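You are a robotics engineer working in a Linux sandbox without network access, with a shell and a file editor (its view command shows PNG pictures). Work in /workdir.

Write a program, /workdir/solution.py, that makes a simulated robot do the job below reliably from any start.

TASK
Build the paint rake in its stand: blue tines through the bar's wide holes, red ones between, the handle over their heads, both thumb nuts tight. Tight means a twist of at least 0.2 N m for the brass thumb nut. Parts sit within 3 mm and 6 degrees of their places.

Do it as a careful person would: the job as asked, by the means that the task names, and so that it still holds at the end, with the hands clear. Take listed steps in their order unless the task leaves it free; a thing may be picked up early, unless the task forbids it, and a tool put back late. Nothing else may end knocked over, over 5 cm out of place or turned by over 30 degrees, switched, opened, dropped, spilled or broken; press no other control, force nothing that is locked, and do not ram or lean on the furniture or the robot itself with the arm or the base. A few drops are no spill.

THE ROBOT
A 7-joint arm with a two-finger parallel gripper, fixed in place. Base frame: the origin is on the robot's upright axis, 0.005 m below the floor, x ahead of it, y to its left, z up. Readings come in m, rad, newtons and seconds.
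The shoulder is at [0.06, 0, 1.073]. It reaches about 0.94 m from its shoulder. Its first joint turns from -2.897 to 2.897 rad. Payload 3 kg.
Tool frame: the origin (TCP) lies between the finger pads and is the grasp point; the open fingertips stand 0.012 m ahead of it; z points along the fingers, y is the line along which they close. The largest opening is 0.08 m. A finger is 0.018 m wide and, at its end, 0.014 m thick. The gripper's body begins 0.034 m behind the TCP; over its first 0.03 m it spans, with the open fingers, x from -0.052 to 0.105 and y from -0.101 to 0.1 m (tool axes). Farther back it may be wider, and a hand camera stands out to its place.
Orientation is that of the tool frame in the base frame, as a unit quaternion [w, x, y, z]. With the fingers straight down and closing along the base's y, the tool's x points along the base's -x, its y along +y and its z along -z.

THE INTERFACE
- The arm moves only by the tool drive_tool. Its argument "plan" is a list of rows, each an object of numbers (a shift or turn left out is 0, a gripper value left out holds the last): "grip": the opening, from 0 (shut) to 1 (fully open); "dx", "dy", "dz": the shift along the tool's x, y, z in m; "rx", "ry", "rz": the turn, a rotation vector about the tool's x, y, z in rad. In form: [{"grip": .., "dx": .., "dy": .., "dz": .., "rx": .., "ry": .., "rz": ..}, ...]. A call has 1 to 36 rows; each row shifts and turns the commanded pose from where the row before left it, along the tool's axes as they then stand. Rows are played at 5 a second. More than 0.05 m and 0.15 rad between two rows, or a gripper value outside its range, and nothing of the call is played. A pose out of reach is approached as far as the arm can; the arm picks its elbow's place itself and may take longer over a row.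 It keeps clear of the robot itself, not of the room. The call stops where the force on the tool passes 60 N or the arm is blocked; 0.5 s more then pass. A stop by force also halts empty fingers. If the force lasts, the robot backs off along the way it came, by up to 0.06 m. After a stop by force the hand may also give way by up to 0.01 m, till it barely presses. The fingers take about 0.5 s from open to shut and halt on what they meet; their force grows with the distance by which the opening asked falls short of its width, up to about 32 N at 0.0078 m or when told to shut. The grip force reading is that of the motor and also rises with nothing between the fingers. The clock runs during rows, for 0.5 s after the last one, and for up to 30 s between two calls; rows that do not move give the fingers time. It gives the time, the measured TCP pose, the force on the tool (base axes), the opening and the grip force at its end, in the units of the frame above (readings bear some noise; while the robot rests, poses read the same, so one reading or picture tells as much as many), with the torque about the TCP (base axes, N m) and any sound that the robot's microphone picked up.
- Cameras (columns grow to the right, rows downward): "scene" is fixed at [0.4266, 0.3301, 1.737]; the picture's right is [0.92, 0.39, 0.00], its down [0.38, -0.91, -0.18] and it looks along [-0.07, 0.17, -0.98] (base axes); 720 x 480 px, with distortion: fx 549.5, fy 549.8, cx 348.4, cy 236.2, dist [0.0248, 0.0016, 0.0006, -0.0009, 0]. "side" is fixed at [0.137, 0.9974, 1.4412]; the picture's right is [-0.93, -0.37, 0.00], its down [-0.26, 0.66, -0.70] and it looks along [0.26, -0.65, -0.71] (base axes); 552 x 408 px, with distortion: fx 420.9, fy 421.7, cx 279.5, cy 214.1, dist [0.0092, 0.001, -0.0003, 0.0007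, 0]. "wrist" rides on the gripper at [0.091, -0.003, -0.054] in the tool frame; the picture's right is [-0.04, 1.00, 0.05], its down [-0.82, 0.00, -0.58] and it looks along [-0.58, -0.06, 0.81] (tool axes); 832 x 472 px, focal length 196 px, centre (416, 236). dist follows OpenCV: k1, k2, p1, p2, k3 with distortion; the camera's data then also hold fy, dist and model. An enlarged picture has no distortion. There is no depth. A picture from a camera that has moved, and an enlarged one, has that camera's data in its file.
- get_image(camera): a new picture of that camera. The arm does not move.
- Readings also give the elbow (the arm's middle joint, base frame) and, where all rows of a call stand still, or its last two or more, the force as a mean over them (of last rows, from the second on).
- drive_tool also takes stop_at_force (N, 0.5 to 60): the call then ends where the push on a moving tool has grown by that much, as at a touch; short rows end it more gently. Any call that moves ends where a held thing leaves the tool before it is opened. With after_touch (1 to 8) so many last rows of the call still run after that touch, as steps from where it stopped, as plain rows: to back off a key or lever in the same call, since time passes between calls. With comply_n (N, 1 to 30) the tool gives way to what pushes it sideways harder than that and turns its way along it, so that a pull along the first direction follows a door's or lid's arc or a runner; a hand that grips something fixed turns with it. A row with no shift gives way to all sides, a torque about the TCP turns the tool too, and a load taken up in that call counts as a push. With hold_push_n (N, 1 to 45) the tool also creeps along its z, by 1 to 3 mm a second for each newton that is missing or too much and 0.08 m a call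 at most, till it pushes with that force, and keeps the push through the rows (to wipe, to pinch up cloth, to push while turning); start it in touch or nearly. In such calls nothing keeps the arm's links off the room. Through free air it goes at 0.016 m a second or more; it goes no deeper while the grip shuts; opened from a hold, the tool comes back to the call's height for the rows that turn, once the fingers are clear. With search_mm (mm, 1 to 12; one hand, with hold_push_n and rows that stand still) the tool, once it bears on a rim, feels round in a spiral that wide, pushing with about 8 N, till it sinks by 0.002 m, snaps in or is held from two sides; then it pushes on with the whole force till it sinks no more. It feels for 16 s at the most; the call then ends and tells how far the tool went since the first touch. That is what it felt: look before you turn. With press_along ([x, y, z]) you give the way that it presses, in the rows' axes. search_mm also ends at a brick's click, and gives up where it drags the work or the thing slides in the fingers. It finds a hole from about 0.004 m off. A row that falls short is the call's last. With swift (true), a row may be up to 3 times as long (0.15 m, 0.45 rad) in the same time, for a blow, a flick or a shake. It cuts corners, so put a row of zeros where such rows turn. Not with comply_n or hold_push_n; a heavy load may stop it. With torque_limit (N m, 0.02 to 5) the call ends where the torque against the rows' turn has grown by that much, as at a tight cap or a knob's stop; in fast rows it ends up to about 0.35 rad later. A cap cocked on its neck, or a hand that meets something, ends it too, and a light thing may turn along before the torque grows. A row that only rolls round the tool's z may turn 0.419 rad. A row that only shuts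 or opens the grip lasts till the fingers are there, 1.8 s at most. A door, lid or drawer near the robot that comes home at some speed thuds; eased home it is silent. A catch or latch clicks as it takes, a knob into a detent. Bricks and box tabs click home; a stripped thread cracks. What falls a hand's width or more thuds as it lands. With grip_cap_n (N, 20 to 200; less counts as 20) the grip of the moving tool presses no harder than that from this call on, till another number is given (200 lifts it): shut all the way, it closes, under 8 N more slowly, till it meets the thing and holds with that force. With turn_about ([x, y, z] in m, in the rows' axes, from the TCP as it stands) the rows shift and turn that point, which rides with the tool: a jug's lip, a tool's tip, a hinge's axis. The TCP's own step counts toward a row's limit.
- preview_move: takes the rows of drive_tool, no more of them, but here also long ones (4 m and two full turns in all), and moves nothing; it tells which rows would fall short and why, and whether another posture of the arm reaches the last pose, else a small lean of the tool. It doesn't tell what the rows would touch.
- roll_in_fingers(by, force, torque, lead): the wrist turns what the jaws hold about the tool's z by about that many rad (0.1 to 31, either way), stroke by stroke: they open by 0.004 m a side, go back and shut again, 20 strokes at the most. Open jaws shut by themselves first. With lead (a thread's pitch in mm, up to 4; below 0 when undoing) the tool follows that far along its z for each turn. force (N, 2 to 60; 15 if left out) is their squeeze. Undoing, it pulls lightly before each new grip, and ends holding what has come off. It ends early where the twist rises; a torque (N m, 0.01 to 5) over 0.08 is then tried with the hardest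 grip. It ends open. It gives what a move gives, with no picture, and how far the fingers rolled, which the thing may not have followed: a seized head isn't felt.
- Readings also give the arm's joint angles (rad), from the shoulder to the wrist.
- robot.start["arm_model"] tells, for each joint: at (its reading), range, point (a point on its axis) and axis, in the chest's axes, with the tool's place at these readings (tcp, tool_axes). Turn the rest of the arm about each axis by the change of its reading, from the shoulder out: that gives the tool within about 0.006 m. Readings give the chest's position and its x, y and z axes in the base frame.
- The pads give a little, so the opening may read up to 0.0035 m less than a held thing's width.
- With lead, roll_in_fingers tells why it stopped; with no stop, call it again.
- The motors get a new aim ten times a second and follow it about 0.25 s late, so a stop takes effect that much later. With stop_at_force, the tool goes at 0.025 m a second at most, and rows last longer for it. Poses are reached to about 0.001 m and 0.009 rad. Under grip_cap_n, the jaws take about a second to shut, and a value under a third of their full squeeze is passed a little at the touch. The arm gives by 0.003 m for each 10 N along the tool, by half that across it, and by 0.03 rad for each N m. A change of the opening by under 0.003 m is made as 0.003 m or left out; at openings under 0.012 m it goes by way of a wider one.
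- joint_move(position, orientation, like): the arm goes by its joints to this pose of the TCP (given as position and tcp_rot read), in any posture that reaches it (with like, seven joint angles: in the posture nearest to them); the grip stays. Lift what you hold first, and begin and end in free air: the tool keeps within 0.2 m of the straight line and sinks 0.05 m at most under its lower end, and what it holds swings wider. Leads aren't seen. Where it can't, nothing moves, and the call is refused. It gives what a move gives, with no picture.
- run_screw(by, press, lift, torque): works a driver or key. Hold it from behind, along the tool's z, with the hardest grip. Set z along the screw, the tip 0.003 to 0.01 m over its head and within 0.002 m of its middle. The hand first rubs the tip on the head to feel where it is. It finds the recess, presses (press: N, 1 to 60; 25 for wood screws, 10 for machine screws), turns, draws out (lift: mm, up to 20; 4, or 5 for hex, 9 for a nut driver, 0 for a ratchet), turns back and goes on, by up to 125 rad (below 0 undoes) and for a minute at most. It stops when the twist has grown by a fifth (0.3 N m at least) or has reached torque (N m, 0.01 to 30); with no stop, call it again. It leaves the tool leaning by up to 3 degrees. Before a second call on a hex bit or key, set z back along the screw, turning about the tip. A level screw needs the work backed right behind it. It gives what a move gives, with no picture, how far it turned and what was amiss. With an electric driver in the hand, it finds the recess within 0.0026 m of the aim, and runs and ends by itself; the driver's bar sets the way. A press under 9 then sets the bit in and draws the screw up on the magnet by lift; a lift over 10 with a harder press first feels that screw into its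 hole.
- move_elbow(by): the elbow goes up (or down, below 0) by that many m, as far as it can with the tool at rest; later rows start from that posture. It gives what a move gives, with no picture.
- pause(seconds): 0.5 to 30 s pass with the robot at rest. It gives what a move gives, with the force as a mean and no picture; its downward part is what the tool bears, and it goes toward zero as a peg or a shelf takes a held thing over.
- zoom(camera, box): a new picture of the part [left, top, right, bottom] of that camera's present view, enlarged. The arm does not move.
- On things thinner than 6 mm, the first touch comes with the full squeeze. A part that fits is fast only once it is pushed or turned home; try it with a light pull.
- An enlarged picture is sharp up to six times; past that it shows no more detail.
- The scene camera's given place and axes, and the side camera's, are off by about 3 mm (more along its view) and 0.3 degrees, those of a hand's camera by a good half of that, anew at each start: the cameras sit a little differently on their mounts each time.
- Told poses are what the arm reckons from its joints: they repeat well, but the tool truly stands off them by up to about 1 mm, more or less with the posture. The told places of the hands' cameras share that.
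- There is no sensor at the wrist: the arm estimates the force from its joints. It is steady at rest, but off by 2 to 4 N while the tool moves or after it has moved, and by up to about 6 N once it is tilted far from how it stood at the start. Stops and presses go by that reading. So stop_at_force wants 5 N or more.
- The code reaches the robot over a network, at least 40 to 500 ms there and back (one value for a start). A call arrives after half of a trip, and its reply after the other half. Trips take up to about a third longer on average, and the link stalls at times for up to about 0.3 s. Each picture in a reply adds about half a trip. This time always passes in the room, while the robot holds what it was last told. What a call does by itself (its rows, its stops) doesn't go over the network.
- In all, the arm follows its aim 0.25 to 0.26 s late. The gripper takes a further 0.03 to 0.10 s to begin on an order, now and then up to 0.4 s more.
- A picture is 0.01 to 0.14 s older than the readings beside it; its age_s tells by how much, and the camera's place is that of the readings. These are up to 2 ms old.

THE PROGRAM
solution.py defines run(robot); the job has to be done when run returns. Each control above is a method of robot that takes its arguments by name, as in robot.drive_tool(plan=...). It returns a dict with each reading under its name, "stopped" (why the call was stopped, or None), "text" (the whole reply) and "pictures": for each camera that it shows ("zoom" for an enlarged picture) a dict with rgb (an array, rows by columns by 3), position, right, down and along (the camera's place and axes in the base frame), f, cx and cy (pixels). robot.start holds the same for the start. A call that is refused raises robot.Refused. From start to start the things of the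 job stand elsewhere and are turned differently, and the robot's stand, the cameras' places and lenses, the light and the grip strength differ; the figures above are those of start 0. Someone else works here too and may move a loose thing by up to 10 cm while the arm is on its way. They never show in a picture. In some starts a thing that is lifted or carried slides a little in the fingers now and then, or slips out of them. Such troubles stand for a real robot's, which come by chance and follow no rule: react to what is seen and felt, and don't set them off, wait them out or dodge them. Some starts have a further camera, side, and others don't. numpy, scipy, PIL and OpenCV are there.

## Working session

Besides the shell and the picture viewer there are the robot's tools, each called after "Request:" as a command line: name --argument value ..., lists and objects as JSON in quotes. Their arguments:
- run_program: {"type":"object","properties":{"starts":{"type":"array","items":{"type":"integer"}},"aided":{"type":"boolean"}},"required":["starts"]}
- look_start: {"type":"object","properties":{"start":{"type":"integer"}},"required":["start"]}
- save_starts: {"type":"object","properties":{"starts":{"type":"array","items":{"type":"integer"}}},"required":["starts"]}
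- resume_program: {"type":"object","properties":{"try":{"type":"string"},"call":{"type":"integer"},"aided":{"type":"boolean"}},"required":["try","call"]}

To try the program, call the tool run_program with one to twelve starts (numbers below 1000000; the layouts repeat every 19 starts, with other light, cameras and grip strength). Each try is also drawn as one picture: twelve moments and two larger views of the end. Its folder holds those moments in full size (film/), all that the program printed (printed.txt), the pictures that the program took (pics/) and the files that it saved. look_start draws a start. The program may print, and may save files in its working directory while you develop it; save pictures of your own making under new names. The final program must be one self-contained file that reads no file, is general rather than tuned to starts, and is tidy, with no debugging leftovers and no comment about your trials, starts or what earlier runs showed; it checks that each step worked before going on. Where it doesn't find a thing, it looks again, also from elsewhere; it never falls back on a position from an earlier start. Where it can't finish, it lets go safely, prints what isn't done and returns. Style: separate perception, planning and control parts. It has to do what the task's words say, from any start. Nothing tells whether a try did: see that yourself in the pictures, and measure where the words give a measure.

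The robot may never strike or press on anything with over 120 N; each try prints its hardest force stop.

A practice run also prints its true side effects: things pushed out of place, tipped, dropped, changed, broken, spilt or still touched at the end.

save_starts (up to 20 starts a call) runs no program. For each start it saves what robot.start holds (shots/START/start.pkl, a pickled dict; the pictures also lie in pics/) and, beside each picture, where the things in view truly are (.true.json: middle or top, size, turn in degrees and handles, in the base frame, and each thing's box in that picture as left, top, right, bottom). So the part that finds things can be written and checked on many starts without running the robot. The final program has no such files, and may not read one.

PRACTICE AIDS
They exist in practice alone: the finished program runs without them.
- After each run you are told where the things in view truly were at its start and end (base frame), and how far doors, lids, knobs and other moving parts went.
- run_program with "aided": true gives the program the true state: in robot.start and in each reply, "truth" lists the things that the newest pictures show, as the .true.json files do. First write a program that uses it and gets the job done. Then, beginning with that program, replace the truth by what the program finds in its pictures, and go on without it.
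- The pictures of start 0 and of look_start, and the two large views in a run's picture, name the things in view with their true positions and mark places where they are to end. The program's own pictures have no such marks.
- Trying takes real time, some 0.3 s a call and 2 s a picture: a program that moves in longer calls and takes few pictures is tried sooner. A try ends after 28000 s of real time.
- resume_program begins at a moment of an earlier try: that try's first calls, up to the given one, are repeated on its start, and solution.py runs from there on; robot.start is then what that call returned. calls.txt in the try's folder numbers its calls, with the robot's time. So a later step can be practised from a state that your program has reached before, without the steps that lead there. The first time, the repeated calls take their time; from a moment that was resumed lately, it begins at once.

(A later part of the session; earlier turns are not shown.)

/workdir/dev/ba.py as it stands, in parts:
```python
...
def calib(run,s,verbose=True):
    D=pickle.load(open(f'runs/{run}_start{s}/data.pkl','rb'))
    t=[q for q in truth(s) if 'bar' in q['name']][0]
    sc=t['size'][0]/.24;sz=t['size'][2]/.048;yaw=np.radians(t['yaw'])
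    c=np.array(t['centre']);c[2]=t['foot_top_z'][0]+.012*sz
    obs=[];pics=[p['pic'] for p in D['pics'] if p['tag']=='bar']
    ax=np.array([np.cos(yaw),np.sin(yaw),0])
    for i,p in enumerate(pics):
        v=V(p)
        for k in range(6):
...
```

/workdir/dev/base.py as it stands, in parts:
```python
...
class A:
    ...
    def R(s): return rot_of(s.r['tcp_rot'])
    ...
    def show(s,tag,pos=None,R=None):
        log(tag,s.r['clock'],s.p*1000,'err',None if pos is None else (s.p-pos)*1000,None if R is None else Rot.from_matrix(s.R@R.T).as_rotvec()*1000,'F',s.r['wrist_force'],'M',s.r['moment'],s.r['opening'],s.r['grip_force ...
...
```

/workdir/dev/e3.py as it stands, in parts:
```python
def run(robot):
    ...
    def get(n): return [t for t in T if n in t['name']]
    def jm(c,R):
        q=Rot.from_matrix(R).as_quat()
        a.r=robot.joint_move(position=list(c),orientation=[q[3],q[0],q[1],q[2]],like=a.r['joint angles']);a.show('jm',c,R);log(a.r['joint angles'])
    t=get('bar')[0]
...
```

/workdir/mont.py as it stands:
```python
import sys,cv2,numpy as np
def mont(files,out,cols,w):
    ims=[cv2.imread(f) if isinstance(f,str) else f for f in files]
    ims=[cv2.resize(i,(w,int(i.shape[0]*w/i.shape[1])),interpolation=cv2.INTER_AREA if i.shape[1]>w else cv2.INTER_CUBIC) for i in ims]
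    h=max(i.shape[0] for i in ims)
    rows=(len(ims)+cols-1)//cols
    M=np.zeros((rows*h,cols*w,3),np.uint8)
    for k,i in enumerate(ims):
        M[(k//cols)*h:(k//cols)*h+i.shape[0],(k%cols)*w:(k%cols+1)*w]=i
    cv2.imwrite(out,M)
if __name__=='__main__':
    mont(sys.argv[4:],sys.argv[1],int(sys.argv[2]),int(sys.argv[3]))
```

View /workdir/v/m1.png

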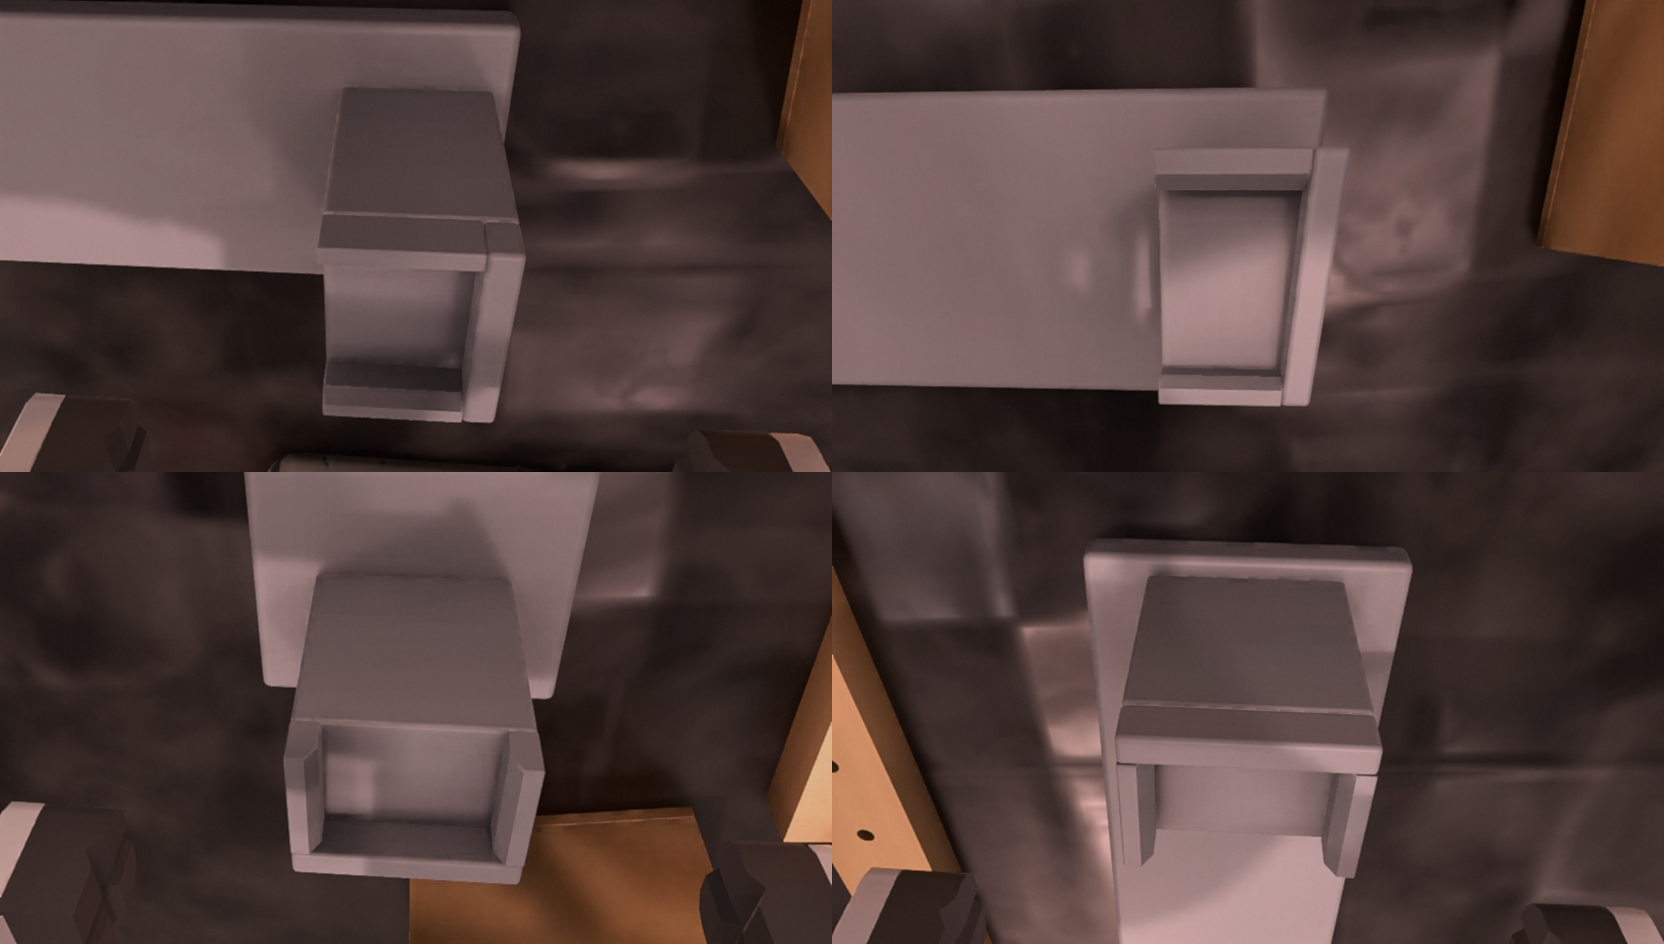

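View /workdir/v/m2.png

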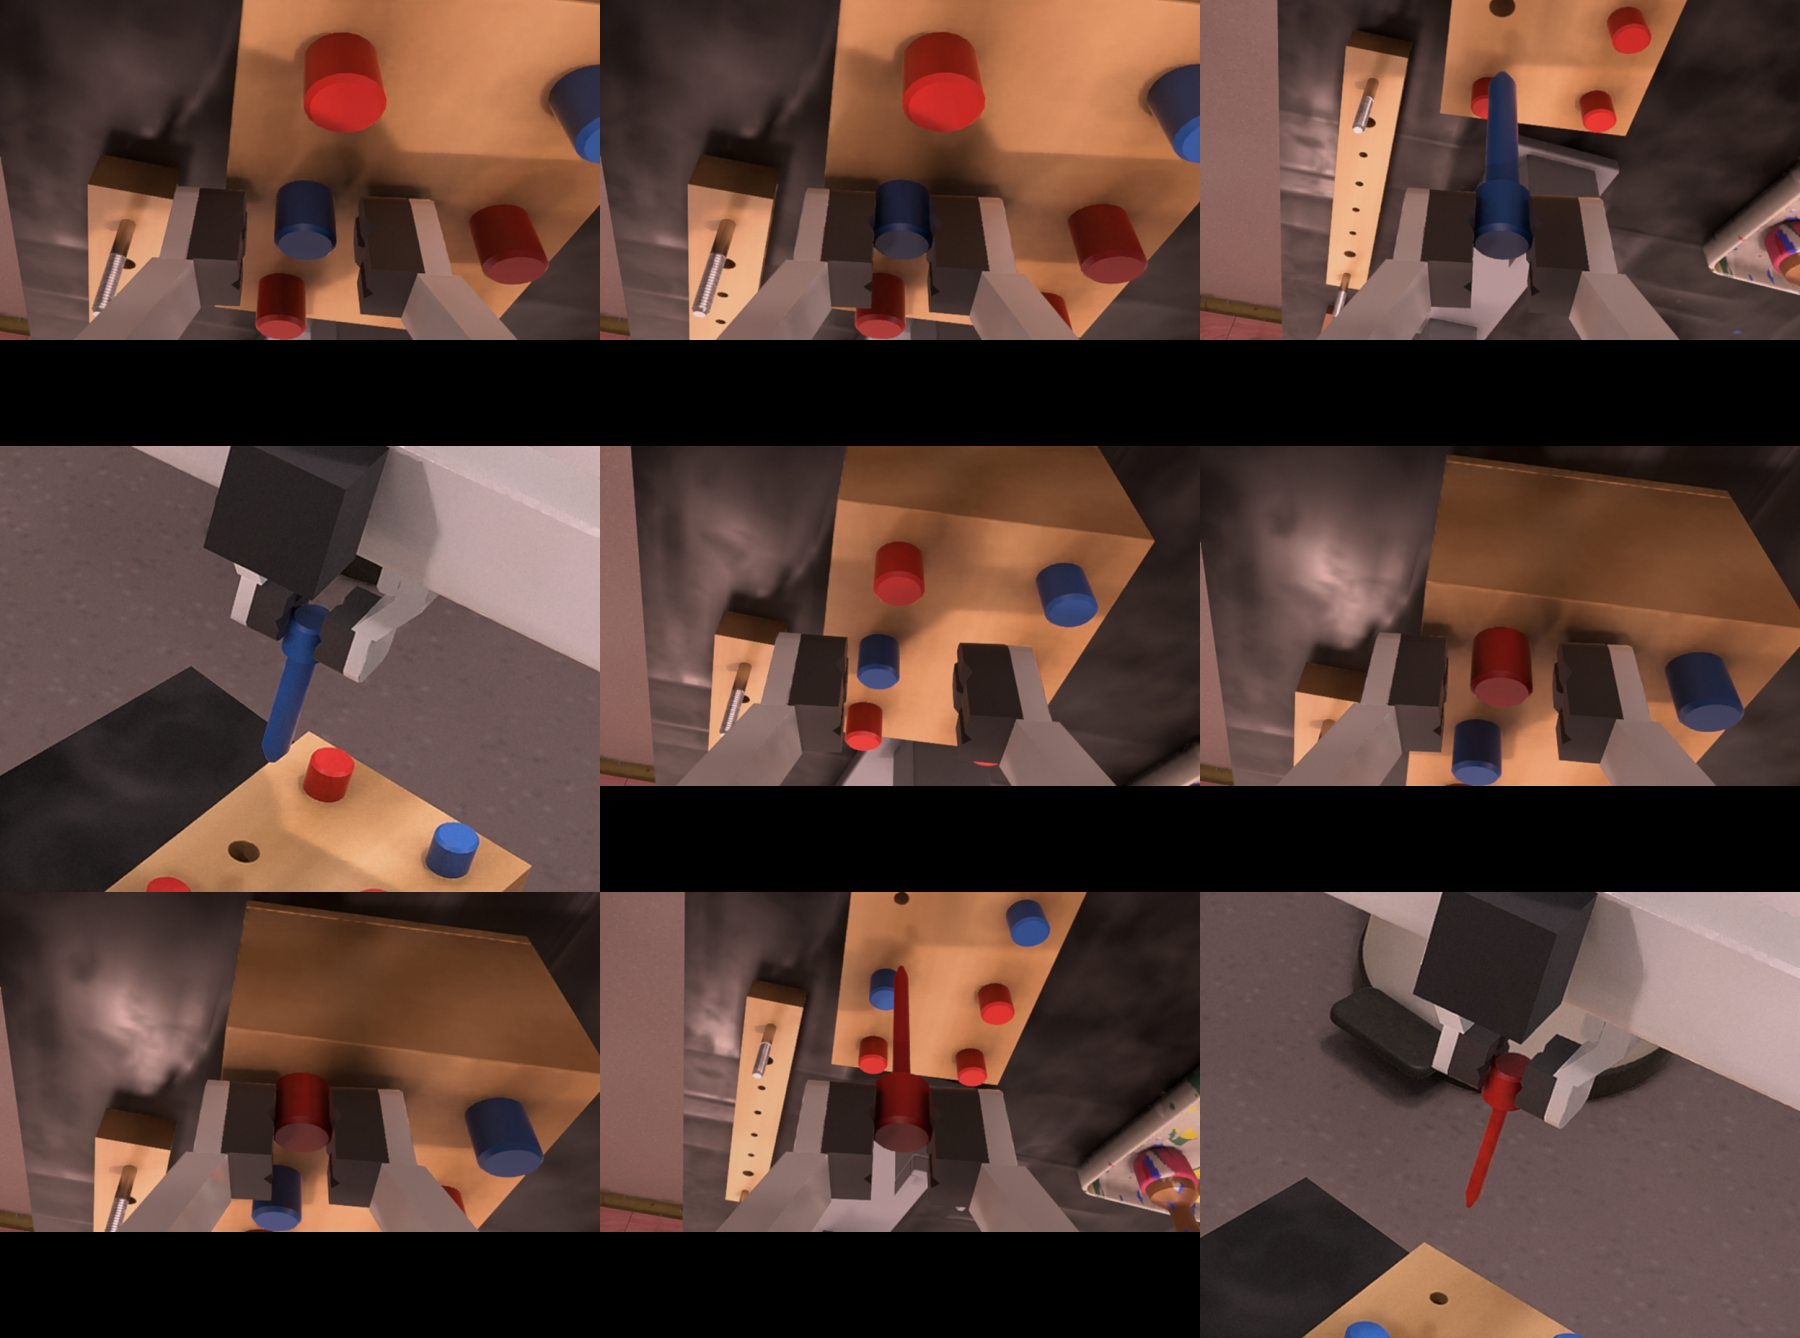

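```bash
cd /workdir && mkdir -p src && cat > src/10_geometry.py <<'E'
"""Builds the paint rake in its stand: bar, six tines, handle, two thumb nuts.

Perception fits solid models of the parts to the pictures, planning turns the
parts' poses into poses of the tool, and control moves the arm and checks every
step by sight and by touch.  All lengths in this file are millimetres; the class
Robot converts them.
"""
from dataclasses import dataclass, field, replace

import cv2
import numpy as np
from scipy.ndimage import gaussian_filter1d
from scipy.spatial.transform import Rotation

# =============================================================================
# Geometry
# =============================================================================

X, Y, Z = np.eye(3)


def turn(vector):
    """Rotation matrix of a rotation vector."""
    return cv2.Rodrigues(np.asarray(vector, float))[0]


def turn_vector(matrix):
    return Rotation.from_matrix(matrix).as_rotvec()


def unit(v):
    return v / np.maximum(np.linalg.norm(v, axis=-1, keepdims=True), 1e-12)


def length(v):
    return float(np.linalg.norm(v))


def wrap(angle, period=2 * np.pi):
    return (angle + period / 2) % period - period / 2


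@dataclass(frozen=True)
class Pose:
    R: np.ndarray = field(default_factory=lambda: np.eye(3))
    p: np.ndarray = field(default_factory=lambda: np.zeros(3))

    def __matmul__(self, other):
        return Pose(self.R @ other.R, self.R @ other.p + self.p)

    def __call__(self, points):
        return np.asarray(points, float) @ self.R.T + self.p

    def inverse(self):
        return Pose(self.R.T, -self.R.T @ self.p)

    def shifted(self, by):
        return Pose(self.R, self.p + by)

    def at_height(self, z):
        return Pose(self.R, np.array([self.p[0], self.p[1], z]))

    def nudged(self, step):
        """Shifted by step[:3] and turned by step[3:6] in its own axes."""
        return self @ Pose(turn(step[3:6]), np.asarray(step[:3], float))

    @property
    def yaw(self):
        return float(np.arctan2(self.R[1, 0], self.R[0, 0]))

    @property
    def tilt(self):
        return float(np.arccos(np.clip(self.R[2, 2], -1, 1)))


def upright(position, yaw):
    return Pose(turn(Z * yaw), np.array(position, float))


E
cat > src/20_shapes.py <<'E'
# =============================================================================
# Perception: models of the parts
# =============================================================================

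class Box:
    """A solid block.  Its outline leaves out `margin` at each end of an edge."""

    def __init__(self, xs, ys, zs, weight=1.0, margin=1.5):
        self.low, self.high = np.sort(np.array([xs, ys, zs], float)).T
        self.weight = weight
        points, tangents = [], []
        for axis in range(3):
            span = self.high[axis] - self.low[axis]
            count = int(np.clip(span / 3, 2, 30))
            along = np.linspace(self.low[axis] + margin, self.high[axis] - margin, count)
            for corner in self.corners():
                if corner[axis] == self.low[axis]:
                    edge = np.tile(corner, (count, 1))
                    edge[:, axis] = along
                    points.append(edge)
                    tangents.append(np.tile(np.eye(3)[axis], (count, 1)))
        self.edges = np.vstack(points), np.vstack(tangents)

    def corners(self):
        return np.array(np.meshgrid(*zip(self.low, self.high))).reshape(3, -1).T

    def outline(self, eye):
        return self.edges

    def hides(self, points, eye):
        enter, leave = slab(points, eye - points, self.low + 0.05, self.high - 0.05)
        return np.maximum(enter.max(1), 0) < np.minimum(leave.min(1), 1)


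class Cylinder:
    """A solid upright cylinder with bevelled rims."""

    def __init__(self, x, radius, zs, weight=1.0, bevel=0.0):
        self.centre, self.radius, self.zs = X * x, radius, zs
        self.weight, self.bevel = weight, bevel

    def corners(self):
        r, x = self.radius, self.centre[0]
        return np.array(np.meshgrid((x - r, x + r), (-r, r), self.zs)).reshape(3, -1).T

    def outline(self, eye):
        low, high = self.zs
        parts = [circle(self.centre + Z * z, self.radius - self.bevel) for z in self.zs]
        towards = (eye - self.centre)[:2]
        spread = np.arccos(min(self.radius / length(towards), 1.0))
        heights = np.linspace(low + 1.5, high - 1.5, int(np.clip((high - low) / 1.5, 2, 16)))
        for angle in np.arctan2(towards[1], towards[0]) + np.array([-spread, spread]):
            foot = self.centre + self.radius * np.array([np.cos(angle), np.sin(angle), 0])
            parts.append((foot + np.outer(heights, Z), np.tile(Z, (len(heights), 1))))
        return tuple(np.vstack(column) for column in zip(*parts))

    def hides(self, points, eye):
        start, ray = points - self.centre, eye - points
        a = (ray[:, :2] ** 2).sum(1) + 1e-9
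        b = (start[:, :2] * ray[:, :2]).sum(1)
        c = (start[:, :2] ** 2).sum(1) - (self.radius - self.bevel - 0.05) ** 2
        root = np.sqrt(np.maximum(b * b - a * c, 0))
        enter, leave = slab(start[:, 2], ray[:, 2], self.zs[0] + 0.05, self.zs[1] - 0.05)
        enter, leave = np.maximum(enter, (-b - root) / a), np.minimum(leave, (-b + root) / a)
        return np.maximum(enter, 0) < np.minimum(leave, 1)


class Hole:
    """The rim of a hole in a level face."""

    def __init__(self, x, radius, z, weight=1.5):
        self.rim, self.weight = circle(np.array([x, 0, z], float), radius), weight

    def corners(self):
        return self.rim[0][:1]

    def outline(self, eye):
        return self.rim

    def hides(self, points, eye):
        return np.zeros(len(points), bool)


def slab(start, ray, low, high):
    """Where rays enter and leave the space between two planes."""
    ray = np.where(np.abs(ray) < 1e-9, 1e-9, ray)
    first, second = (low - start) / ray, (high - start) / ray
    return np.minimum(first, second), np.maximum(first, second)


def circle(centre, radius):
    angles = np.linspace(0, 2 * np.pi, int(np.clip(5 * radius, 16, 48)), endpoint=False)
    spokes = np.column_stack([np.cos(angles), np.sin(angles), 0 * angles])
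    return centre + radius * spokes, np.cross(Z, spokes)


# The kit's proportions.  Its true size, across and in height, is measured.
HOLE_XS = (-70, -42, -14, 14, 42, 70)
STUD_XS = (-102, 102)
BAR_TOP, STUD_TOP = 14, 48
SEAT, STAND_TOP = 54, 64
PLATE_TOP, GRIP_TOP = 10, 40
HEAD_RADIUS, HEAD_TOP, SHAFT = 6.5, 12, 44
NUT_RADIUS, NUT_TOP = 13, 14
BLOCK_TOP = 50

SHAPES = {
    "bar": [Box((-120, 120), (-15, 15), (0, BAR_TOP))]
    + [Cylinder(x, 3, (BAR_TOP, STUD_TOP), weight=0.4) for x in STUD_XS]
    + [Hole(x, 4.4 if abs(x) == 70 else 2.4, BAR_TOP) for x in HOLE_XS],
    "handle": [Box((-120, 120), (-15, 15), (0, PLATE_TOP)),
               Box((-50, 50), (-9, 9), (PLATE_TOP, GRIP_TOP), weight=0.01, margin=8)]
    + [Hole(x, 4, PLATE_TOP) for x in STUD_XS],
    "stand": [Box((-131, 131), (-35, 35), (0, 6), margin=3)]
    + [solid for end in (-1, 1) for solid in (
        Box((end * 98, end * 126), (-21, 21), (6, SEAT)),
        Box((end * 121, end * 126), (-21, 21), (SEAT, STAND_TOP)),
        Box((end * 98, end * 121), (-21, -18), (SEAT, STAND_TOP)),
        Box((end * 98, end * 121), (18, 21), (SEAT, STAND_TOP)))],
    "block": [Box((-57.5, 57.5), (-40, 40), (0, BLOCK_TOP))],
    "nut": [Cylinder(0, NUT_RADIUS - 0.3, (0, NUT_TOP), bevel=0.3), Hole(0, 3, NUT_TOP)],
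    "head": [Cylinder(0, HEAD_RADIUS, (0, HEAD_TOP), bevel=0.3)],
    "red": [Cylinder(0, HEAD_RADIUS, (0, HEAD_TOP), bevel=0.3), Cylinder(0, 2, (4 - SHAFT, 0))],
    "blue": [Cylinder(0, HEAD_RADIUS, (0, HEAD_TOP), bevel=0.3), Cylinder(0, 4, (4 - SHAFT, 0))],
}


@dataclass(frozen=True)
class Part:
    """A model at a pose.  `support` is the share of its outline that the pictures show."""
    shape: list
    pose: Pose
    scale: np.ndarray
    support: float = 0.0

    def at(self, points):
        return self.pose(np.asarray(points, float) * self.scale)

    def local(self, points):
        return self.pose.inverse()(points) / self.scale

    def corners(self):
        return self.at(np.vstack([solid.corners() for solid in self.shape]))

    def hides(self, points, eye):
        points, eye = self.local(points), self.local(eye)
        return np.any([solid.hides(points, eye) for solid in self.shape], axis=0)

    def placed(self, pose):
        return replace(self, pose=pose)

    def nudged(self, step):
        """step: a shift, a turn, and the growth across and in height."""
        return replace(self, pose=self.pose.nudged(step), scale=self.scale * (1 + step[[6, 6, 7]]))


def hand_model(tool, opening):
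    """The gripper, as far as it gets in the way of a camera."""
    half = opening / 2
    shape = [Box((-52, 45), (-101, 101), (-150, -33))]
    for side in (-1, 1):
        shape.append(Box((-10, 10), (side * (half - 0.5), side * (half + 16)), (-12, 13)))
        shape.append(Box((-12, 12), (side * (half + 6), side * (half + 33)), (-34, -6)))
    return Part(shape, tool, np.ones(3))


E
cat > src/30_fit.py <<'E'
# =============================================================================
# Perception: pictures, and fitting models to their edges
# =============================================================================

# Brightness and two colour differences, the latter stressed: shadows have little colour.
EDGE_COLOURS = np.array([[0.4, 0.4, 0.2], [0.8, -0.8, 0], [0.35, 0.35, -0.7]], np.float32)


@dataclass(frozen=True)
class View:
    """A picture without distortion, its camera, and the hand as it stood."""
    rgb: np.ndarray
    camera: Pose
    focal: float
    centre: np.ndarray
    hand: Part

    def project(self, points):
        local = self.camera.inverse()(points)
        return self.centre + self.focal * local[..., :2] / np.maximum(local[..., 2:], 1.0)

    def rays(self, pixels):
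        flat = (np.asarray(pixels, float) - self.centre) / self.focal
        return unit(np.concatenate([flat, np.ones_like(flat[..., :1])], -1) @ self.camera.R.T)

    def on_level(self, pixels, z):
        rays = self.rays(pixels)
        return self.camera.p + rays * (z - self.camera.p[2]) / np.minimum(rays[..., 2:], -0.02)

    def pixel_size(self, points):
        return np.maximum(self.camera.inverse()(points)[..., 2], 1.0) / self.focal

    def frames(self, points, margin=3):
        pixels = self.project(points)
        return ((pixels > margin) & (pixels < np.array(self.rgb.shape[1::-1]) - 1 - margin)).all(-1)

    def sample(self, pixels):
        """Colours at a two-dimensional array of pixel positions."""
        pixels = pixels.astype(np.float32)
        return cv2.remap(self.rgb, pixels[..., 0], pixels[..., 1], cv2.INTER_LINEAR,
                         borderMode=cv2.BORDER_REPLICATE)

    def colours(self, points):
        return self.sample(self.project(points)[None])[0]

    def corrected(self, mount_error):
        return replace(self, camera=self.camera.nudged(mount_error))


def make_view(picture, hand):
    rgb, focal = picture["rgb"].astype(np.float32), picture["f"]
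    centre = np.array([picture["cx"], picture["cy"]]) - 0.5
    if picture.get("dist") is not None:
        lens = np.array([[focal, 0, centre[0]], [0, picture.get("fy", focal), centre[1]], [0, 0, 1]])
        ideal = np.array([[focal, 0, centre[0]], [0, focal, centre[1]], [0, 0, 1]])
        rgb = cv2.undistort(rgb, lens, np.array(picture["dist"], float), None, ideal)
    axes = np.column_stack([picture["right"], picture["down"], picture["along"]])
    camera = Pose(Rotation.from_matrix(axes).as_matrix(), 1000 * np.array(picture["position"]))
    return View(rgb, camera, focal, centre, hand)


class EdgeMatch:
    """For each visible point of a part's outline, the likeliest edge within `reach` of it."""

    def __init__(self, view, part, reach, others=()):
        eye = view.camera.p
        outlines = [solid.outline(part.local(eye)) for solid in part.shape]
        solids = np.concatenate([np.full(len(o[0]), i) for i, o in enumerate(outlines)])
        points, tangents = (np.vstack(column) for column in zip(*outlines))
        weights = np.array([solid.weight for solid in part.shape])[solids]
        world = part.at(points)
        seen = view.frames(world) & (weights > 0)
        for thing in (part, view.hand, *others):
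            seen &= ~thing.hides(world, eye)
        self.view, self.points, self.solids = view, points[seen], solids[seen]
        self.tangents = tangents[seen]
        self.weights, world = weights[seen], world[seen]
        pixels = view.project(world)
        along = unit(view.project(part.at(self.points + 0.1 * tangents[seen])) - pixels)
        self.normals = along[:, ::-1] * [1, -1]
        self.targets, self.strength = pixels, np.zeros(len(pixels))
        self.pixel = view.pixel_size(world)
        self.reach = np.clip(reach / self.pixel, 2.0, 60.0)
        if len(pixels):
            self._search(pixels, along)

    def _search(self, pixels, along):
        half = int(np.ceil(self.reach.max())) + 3
        steps = np.arange(-half, half + 1.0)
        line = pixels[:, None] + steps[None, :, None] * self.normals[:, None]
        profile = np.mean([self.view.sample(line + side * along[:, None]) for side in (-1, 0, 1)], 0)
        slope = np.linalg.norm(gaussian_filter1d(profile @ EDGE_COLOURS.T, 1.0, 1, order=1), axis=2)
        peaks = (slope >= np.roll(slope, 1, 1)) & (slope > np.roll(slope, -1, 1))
        distance = np.abs(steps) / self.reach[:, None]
        merit = np.sqrt(slope) * np.exp(-distance ** 2) * (peaks & (distance <= 1))
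        rows, best = np.arange(len(pixels)), np.clip(merit.argmax(1), 1, 2 * half - 1)
        before, peak, after = (slope[rows, best + k] for k in (-1, 0, 1))
        fraction = np.clip(0.5 * (after - before) / np.maximum(2 * peak - before - after, 1e-6), -1, 1)
        self.targets = pixels + (steps[best] + fraction)[:, None] * self.normals
        self.strength = np.clip((peak - 1.0) / 2.0, 0, 1) * (merit[rows, best] > 0)

    def misses(self, part, view=None):
        """Signed distances in pixels from the outline to the edges found."""
        pixels = (view or self.view).project(part.at(self.points))
        return ((pixels - self.targets) * self.normals).sum(1)

    def hits(self, part):
        return self.strength * (np.abs(self.misses(part)) < np.maximum(0.8, 0.45 / self.pixel))


def robust_solve(misses, matches, freedom, start):
    """Parameters that make misses(parameters) small; `freedom` is their likely size."""
    weights = np.concatenate([m.weights * m.strength for m in matches])
    tolerance = np.concatenate([m.reach for m in matches]) / 3
    free = np.flatnonzero(freedom)
    values = start.copy()
    for _ in range(2):
        errors = misses(values)
        slopes = np.column_stack([(misses(values + 1e-3 * freedom * np.eye(len(values))[i]) - errors) / 1e-3
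                                  for i in free])
        step = np.zeros(len(free))
        for widening in (3, 2, 1.5, 1, 1):
            trust = weights / (1 + ((errors + slopes @ step) / (widening * tolerance)) ** 2) ** 2
            weighted = slopes.T * trust / tolerance ** 2
            step = -np.linalg.solve(weighted @ slopes + np.eye(len(free)),
                                    weighted @ errors + values[free] / freedom[free])
        values[free] += step * freedom[free]
    return values


def freedom(x=0, y=0, z=0, roll=0, pitch=0, yaw=0, width=0, height=0):
    return np.array([x, y, z, roll, pitch, yaw, width, height], float)


def fit(views, guess, free, reach, others=()):
    """The part moved, within its freedom, so that its outline lies on the views' edges."""
    step = np.zeros(8)
    for distance in np.geomspace(reach, 0.8, 2 + int(2 * np.log2(reach / 0.8))):
        matches = [EdgeMatch(view, guess.nudged(step), distance, others) for view in views]
        if sum(len(m.points) for m in matches) < 10:
            return replace(guess, support=0.0)
        step = robust_solve(lambda s: np.concatenate([m.misses(guess.nudged(s)) for m in matches]),
                            matches, free, step)
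    part = guess.nudged(step)
    return replace(part, support=sum(m.hits(part) @ m.weights for m in matches)
                   / sum(m.weights.sum() for m in matches))


def calibrate(sightings):
    """The error of the hand camera's mount, and the bar, from (view, bar) pairs."""
    guess = sightings[0][1]
    free = np.concatenate([freedom(20, 20, 20, yaw=0.1, width=0.1, height=0.1), [3] * 3, [0.005] * 3])
    values = np.zeros(14)
    matches = [EdgeMatch(view, bar, 1.0) for view, bar in sightings]

    def misses(v):
        return np.concatenate([m.misses(guess.nudged(v[:8]), view.corrected(v[8:]))
                               for m, (view, _) in zip(matches, sightings)])

    for slack in (0.02, 0.1, 0.4):
        values = robust_solve(lambda v: slack * misses(v), matches, free, values)
    for reach in (1.5, 1.0, 0.8):
        matches = [EdgeMatch(view.corrected(values[8:]), guess.nudged(values[:8]), reach)
                   for view, _ in sightings]
        values = robust_solve(misses, matches, free, values)
    bar = guess.nudged(values[:8])
    worst = min(np.average(m.hits(bar), weights=m.weights) for m in matches)
    return values[8:], replace(bar, support=worst)


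E
cat > dev/tools.py <<'E'
import glob,json,pickle,os,sys,time
exec(''.join(open(f).read() for f in sorted(glob.glob('/workdir/src/*.py'))))
sys.path.insert(0,'/workdir')
from mont import mont
np.set_printoptions(precision=2,suppress=True,linewidth=200)
def truth(s):
    seen={}
    for f in glob.glob(f'/workdir/shots/{s}/pics/*.true.json'):
        for th in json.load(open(f))['things']: seen[(th['name'],tuple(th['centre']))]=th
    return list(seen.values())
def true_scale(T):
    t=[q for q in T if 'rake stand' in q['name']][0]
    b=[q for q in T if 'rake bar' in q['name']][0]
    s=(t['size'][0]+b['size'][0])/.502;return np.array([s,s,(t['size'][2]+b['size'][2])/.112])
def true_parts(T,kind):
    sc=true_scale(T);name={'bar':'rake bar','stand':'rake stand','handle':'rake handle','nut':'thumb nut','block':'tine block','head':' tine'}[kind]
    out=[]
    for t in T:
        if t['name'].endswith(name):
            p=np.array(t['centre'])*1000;p[2]=t['foot_top_z'][0]*1000+(44*sc[2] if kind=='head' else 0)
            out.append(Part(SHAPES[kind],upright(p,np.radians(t['yaw'])),sc))
    return out
def tool_of(r):
    q=r['tcp_rot'];return Pose(Rotation.from_quat([q[1],q[2],q[3],q[0]]).as_matrix(),np.array(r['position'])*1000)
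def draw(view,parts,reach=0.8,others=(),k=1):
    im=cv2.resize(np.clip(view.rgb,0,255).astype(np.uint8)[...,::-1],None,fx=k,fy=k,interpolation=cv2.INTER_CUBIC).copy()
    for part in parts:
        m=EdgeMatch(view,part,reach,others)
        for u,h in zip(view.project(part.at(m.points)),m.hits(part)):
            cv2.circle(im,tuple(np.round(((u+.5)*k-.5)*16).astype(int)),16,(0,255,0) if h>.5 else (255,0,255),-1,cv2.LINE_AA,4)
    return im
E
cat > dev/geo.py <<'E'
exec(open('/workdir/dev/tools.py').read())
def edge_offsets(views,part):
    acc={}
    for v in views:
        m=EdgeMatch(v,part,1.6);r=m.misses(part)
        J=np.stack([((v.project(part.at(m.points+.01*e))-v.project(part.at(m.points)))*m.normals).sum(1)/.01 for e in np.eye(3)],1)
        for i in range(len(r)):
            so=part.shape[m.solids[i]]
            if m.strength[i]<.9: continue
            if isinstance(so,Box):
                ax=np.abs(m.tangents[i]).argmax();key=tuple('-' if a==ax else abs(float(m.points[i,a])) for a in range(3))
                acc.setdefault(key,[]).append(np.r_[J[i]*[np.sign(m.points[i,0]),np.sign(m.points[i,1]),1],0,r[i]])
            else:
                c=so.centre if isinstance(so,Cylinder) else so.rim[0].mean(0)
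                rad=unit((m.points[i]-c)*[1,1,0])
                key=(type(so).__name__,round(abs(c[0])),round(length((m.points[i]-c)[:2]),1),'side' if m.tangents[i,2] else float(m.points[i,2]))
                acc.setdefault(key,[]).append(np.r_[J[i]*[np.sign(c[0]),0,1],J[i]@rad,r[i]])
    for k,a in sorted(acc.items(),key=str):
        a=np.array(a);w=np.ones(len(a))
        if len(a)<8: continue
        for it in range(8):
            A=a[:,:4].T*w;d=-np.linalg.solve(A@a[:,:4]+np.eye(4)*3,A@a[:,4]);e=a[:,4]+a[:,:4]@d;w=1/(1+e**2)
        print('  ',k,len(a),d,round(np.median(np.abs(e)),2))
ims=[]
for s in map(int,sys.argv[1].split(',')):
    T=truth(s)
    P=[p for run in('005','003') for p in pickle.load(open(f'runs/{run}_start{s}/data.pkl','rb'))['pics']]
    vs=lambda tag:[make_view(p['pic'],hand_model(tool_of(p['r']),p['r']['opening']*1000)) for p in P if p['tag']==tag]
    t0=time.time()
    sg=[(v,fit([v],true_parts(T,'bar')[0],freedom(5,5,5,yaw=.05),6)) for v in vs('bar')[:6]]
    he,bar=calibrate(sg);print(time.time()-t0,[round(b.support,2) for v,b in sg],he[:3],he[3:]*1000,bar.pose.p,bar.scale*100,bar.support)
    for kind in sys.argv[2].split(','):
        tag={'head':'blue'}.get(kind,kind)
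        V=[v.corrected(he) for v in vs(tag)]
        gs=true_parts(T,kind)
        if kind=='nut': gs=[min(gs,key=lambda g:length(g.pose.p-V[0].hand.pose.p))]
        for g in gs[:1]:
            p=fit(V,replace(g,scale=bar.scale,pose=g.pose.at_height(bar.pose.p[2]+(50*bar.scale[2] if kind=='head' else 0))),freedom(5,5,0,yaw=.05),4)
            print(kind,p.pose.p,g.pose.p,p.support);edge_offsets(V,p)
            ims+=[draw(V[0],[p]),draw(V[2],[p])]
mont(ims[:8],'v/m1.png',2,832)
E
python3 dev/geo.py 3 bar,stand,handle,nut,head
```

```text
0.23954987525939941 [np.float64(0.8), np.float64(0.9), np.float64(0.89), np.float64(0.93), np.float64(0.94), np.float64(0.9)] [-1.52 -0.7  -0.65] [0.03 0.61 0.62] [345.52 417.52 792.04] [110.27 110.27 106.36] 0.776957755299875
bar [345.53 417.51 792.04] [346. 417. 792.] 0.8899855345701558
   ('-', 15.0, 0.0) 244 [-0.   -0.33 -1.1  -0.  ] 0.38
   ('-', 15.0, 14.0) 761 [ 0.    0.14 -0.03 -0.  ] 0.17
   ('Cylinder', 102, 3.0, 'side') 694 [-1.88 -0.    0.   -0.09] 0.36
   ('Cylinder', 102, 3.0, 14.0) 206 [-0.59 -0.   -0.83 -0.27] 0.89
   ('Cylinder', 102, 3.0, 48.0) 206 [-1.68 -0.   -0.24 -1.05] 0.46
   ('Hole', 14, 2.4, 14.0) 416 [-0.01 -0.    0.05 -0.03] 0.16
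   ('Hole', 42, 2.4, 14.0) 416 [-0.03 -0.    0.04 -0.03] 0.17
   ('Hole', 70, 4.4, 14.0) 572 [-0.03 -0.    0.03 -0.1 ] 0.17
   (120.0, '-', 14.0) 182 [-0.14 -0.    0.25 -0.  ] 0.22
   (120.0, 15.0, '-') 61 [ 0.13 -0.17  0.   -0.  ] 0.34
stand [463.81 527.34 792.04] [464. 527. 792.] 0.45104140280428984
   ('-', 18.0, 54.0) 88 [ 0.   -0.57 -0.35 -0.  ] 1.36
   ('-', 18.0, 64.0) 165 [-0.   -0.38  0.35 -0.  ] 0.5
   ('-', 21.0, 54.0) 117 [-0.    0.4   1.24 -0.  ] 0.38
   ('-', 21.0, 6.0) 44 [-0.   -0.41 -0.4  -0.  ] 0.83
   ('-', 21.0, 64.0) 216 [-0.   -0.01  0.05 -0.  ] 0.61
   ('-', 35.0, 0.0) 87 [-0.   -0.36  0.42 -0.  ] 0.6
   ('-', 35.0, 6.0) 312 [-0.    0.27  1.26 -0.  ] 0.48
   (121.0, '-', 54.0) 111 [ 0.05 -0.    0.2  -0.  ] 1.25
   (121.0, '-', 64.0) 194 [-0.27 -0.    0.15 -0.  ] 0.46
   (121.0, 18.0, '-') 42 [ 0.11 -0.06 -0.   -0.  ] 1.04
   (121.0, 21.0, '-') 40 [ 0.  -0.3  0.  -0. ] 0.59
   (126.0, '-', 54.0) 28 [-0.  0.  0. -0.] 0.06
   (126.0, '-', 6.0) 14 [ 0.57 -0.   -0.26 -0.  ] 0.06
   (126.0, '-', 64.0) 168 [ 0.3   0.    0.39 -0.  ] 0.33
   (126.0, 21.0, '-') 170 [ 0.51 -0.22 -0.   -0.  ] 0.69
   (131.0, '-', 0.0) 19 [-1.18  0.    0.47 -0.  ] 0.07
   (131.0, '-', 6.0) 53 [ 0.48 -0.   -1.31 -0.  ] 0.47
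   (131.0, 35.0, '-') 12 [-0.54 -0.3   0.   -0.  ] 0.56
   (98.0, '-', 54.0) 84 [-0.29 -0.   -0.84 -0.  ] 0.78
   (98.0, '-', 6.0) 80 [-0.37 -0.    0.31 -0.  ] 0.64
   (98.0, 18.0, '-') 45 [ 0.07 -0.07 -0.   -0.  ] 1.61
   (98.0, 21.0, '-') 241 [-2.05 -0.01  0.   -0.  ] 0.42
handle [641.98 185.83 792.04] [640. 188. 792.] 0.5401461918798574
   ('-', 15.0, 0.0) 56 [ 0.   -0.15  0.15 -0.  ] 0.24
   ('-', 15.0, 10.0) 193 [ 0.   -0.1  -1.49 -0.  ] 0.33
   ('-', 9.0, 10.0) 10 [-0.   -0.26  0.11 -0.  ] 0.14
   ('-', 9.0, 40.0) 196 [ 0.   -0.38 -1.26 -0.  ] 0.24
   ('Hole', 102, 4.0, 10.0) 83 [ 0.47 -0.   -0.82 -0.23] 0.31
   (120.0, '-', 10.0) 21 [ 0.79  0.    0.53 -0.  ] 0.13
   (50.0, '-', 40.0) 12 [ 0.03  0.   -0.4  -0.  ] 0.28
   (50.0, 9.0, '-') 17 [ 0.36  0.19  0.   -0.  ] 1.15
nut [641.38 330.53 792.04] [642. 331. 792.] 0.7344999741595071
   ('Cylinder', 0, 12.4, 0.0) 75 [-0.   -0.    0.85 -0.25] 2.72
   ('Cylinder', 0, 12.4, 14.0) 192 [-0.   -0.   -0.15 -0.29] 1.13
   ('Cylinder', 0, 12.7, 'side') 72 [-0.  -0.  -0.   0.2] 1.91
   ('Hole', 0, 3.0, 14.0) 64 [ 0.05 -0.    0.27  0.3 ] 0.79
head [232.11 654.9  845.22] [232.   655.   845.75] 0.7410358565737052
   ('Cylinder', 0, 6.2, 0.0) 63 [-0.   -0.    0.16  0.16] 0.52
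   ('Cylinder', 0, 6.2, 12.0) 124 [-0.   -0.   -0.66  0.23] 0.49
   ('Cylinder', 0, 6.5, 'side') 64 [-0.   -0.   -0.   -0.17] 0.96
```

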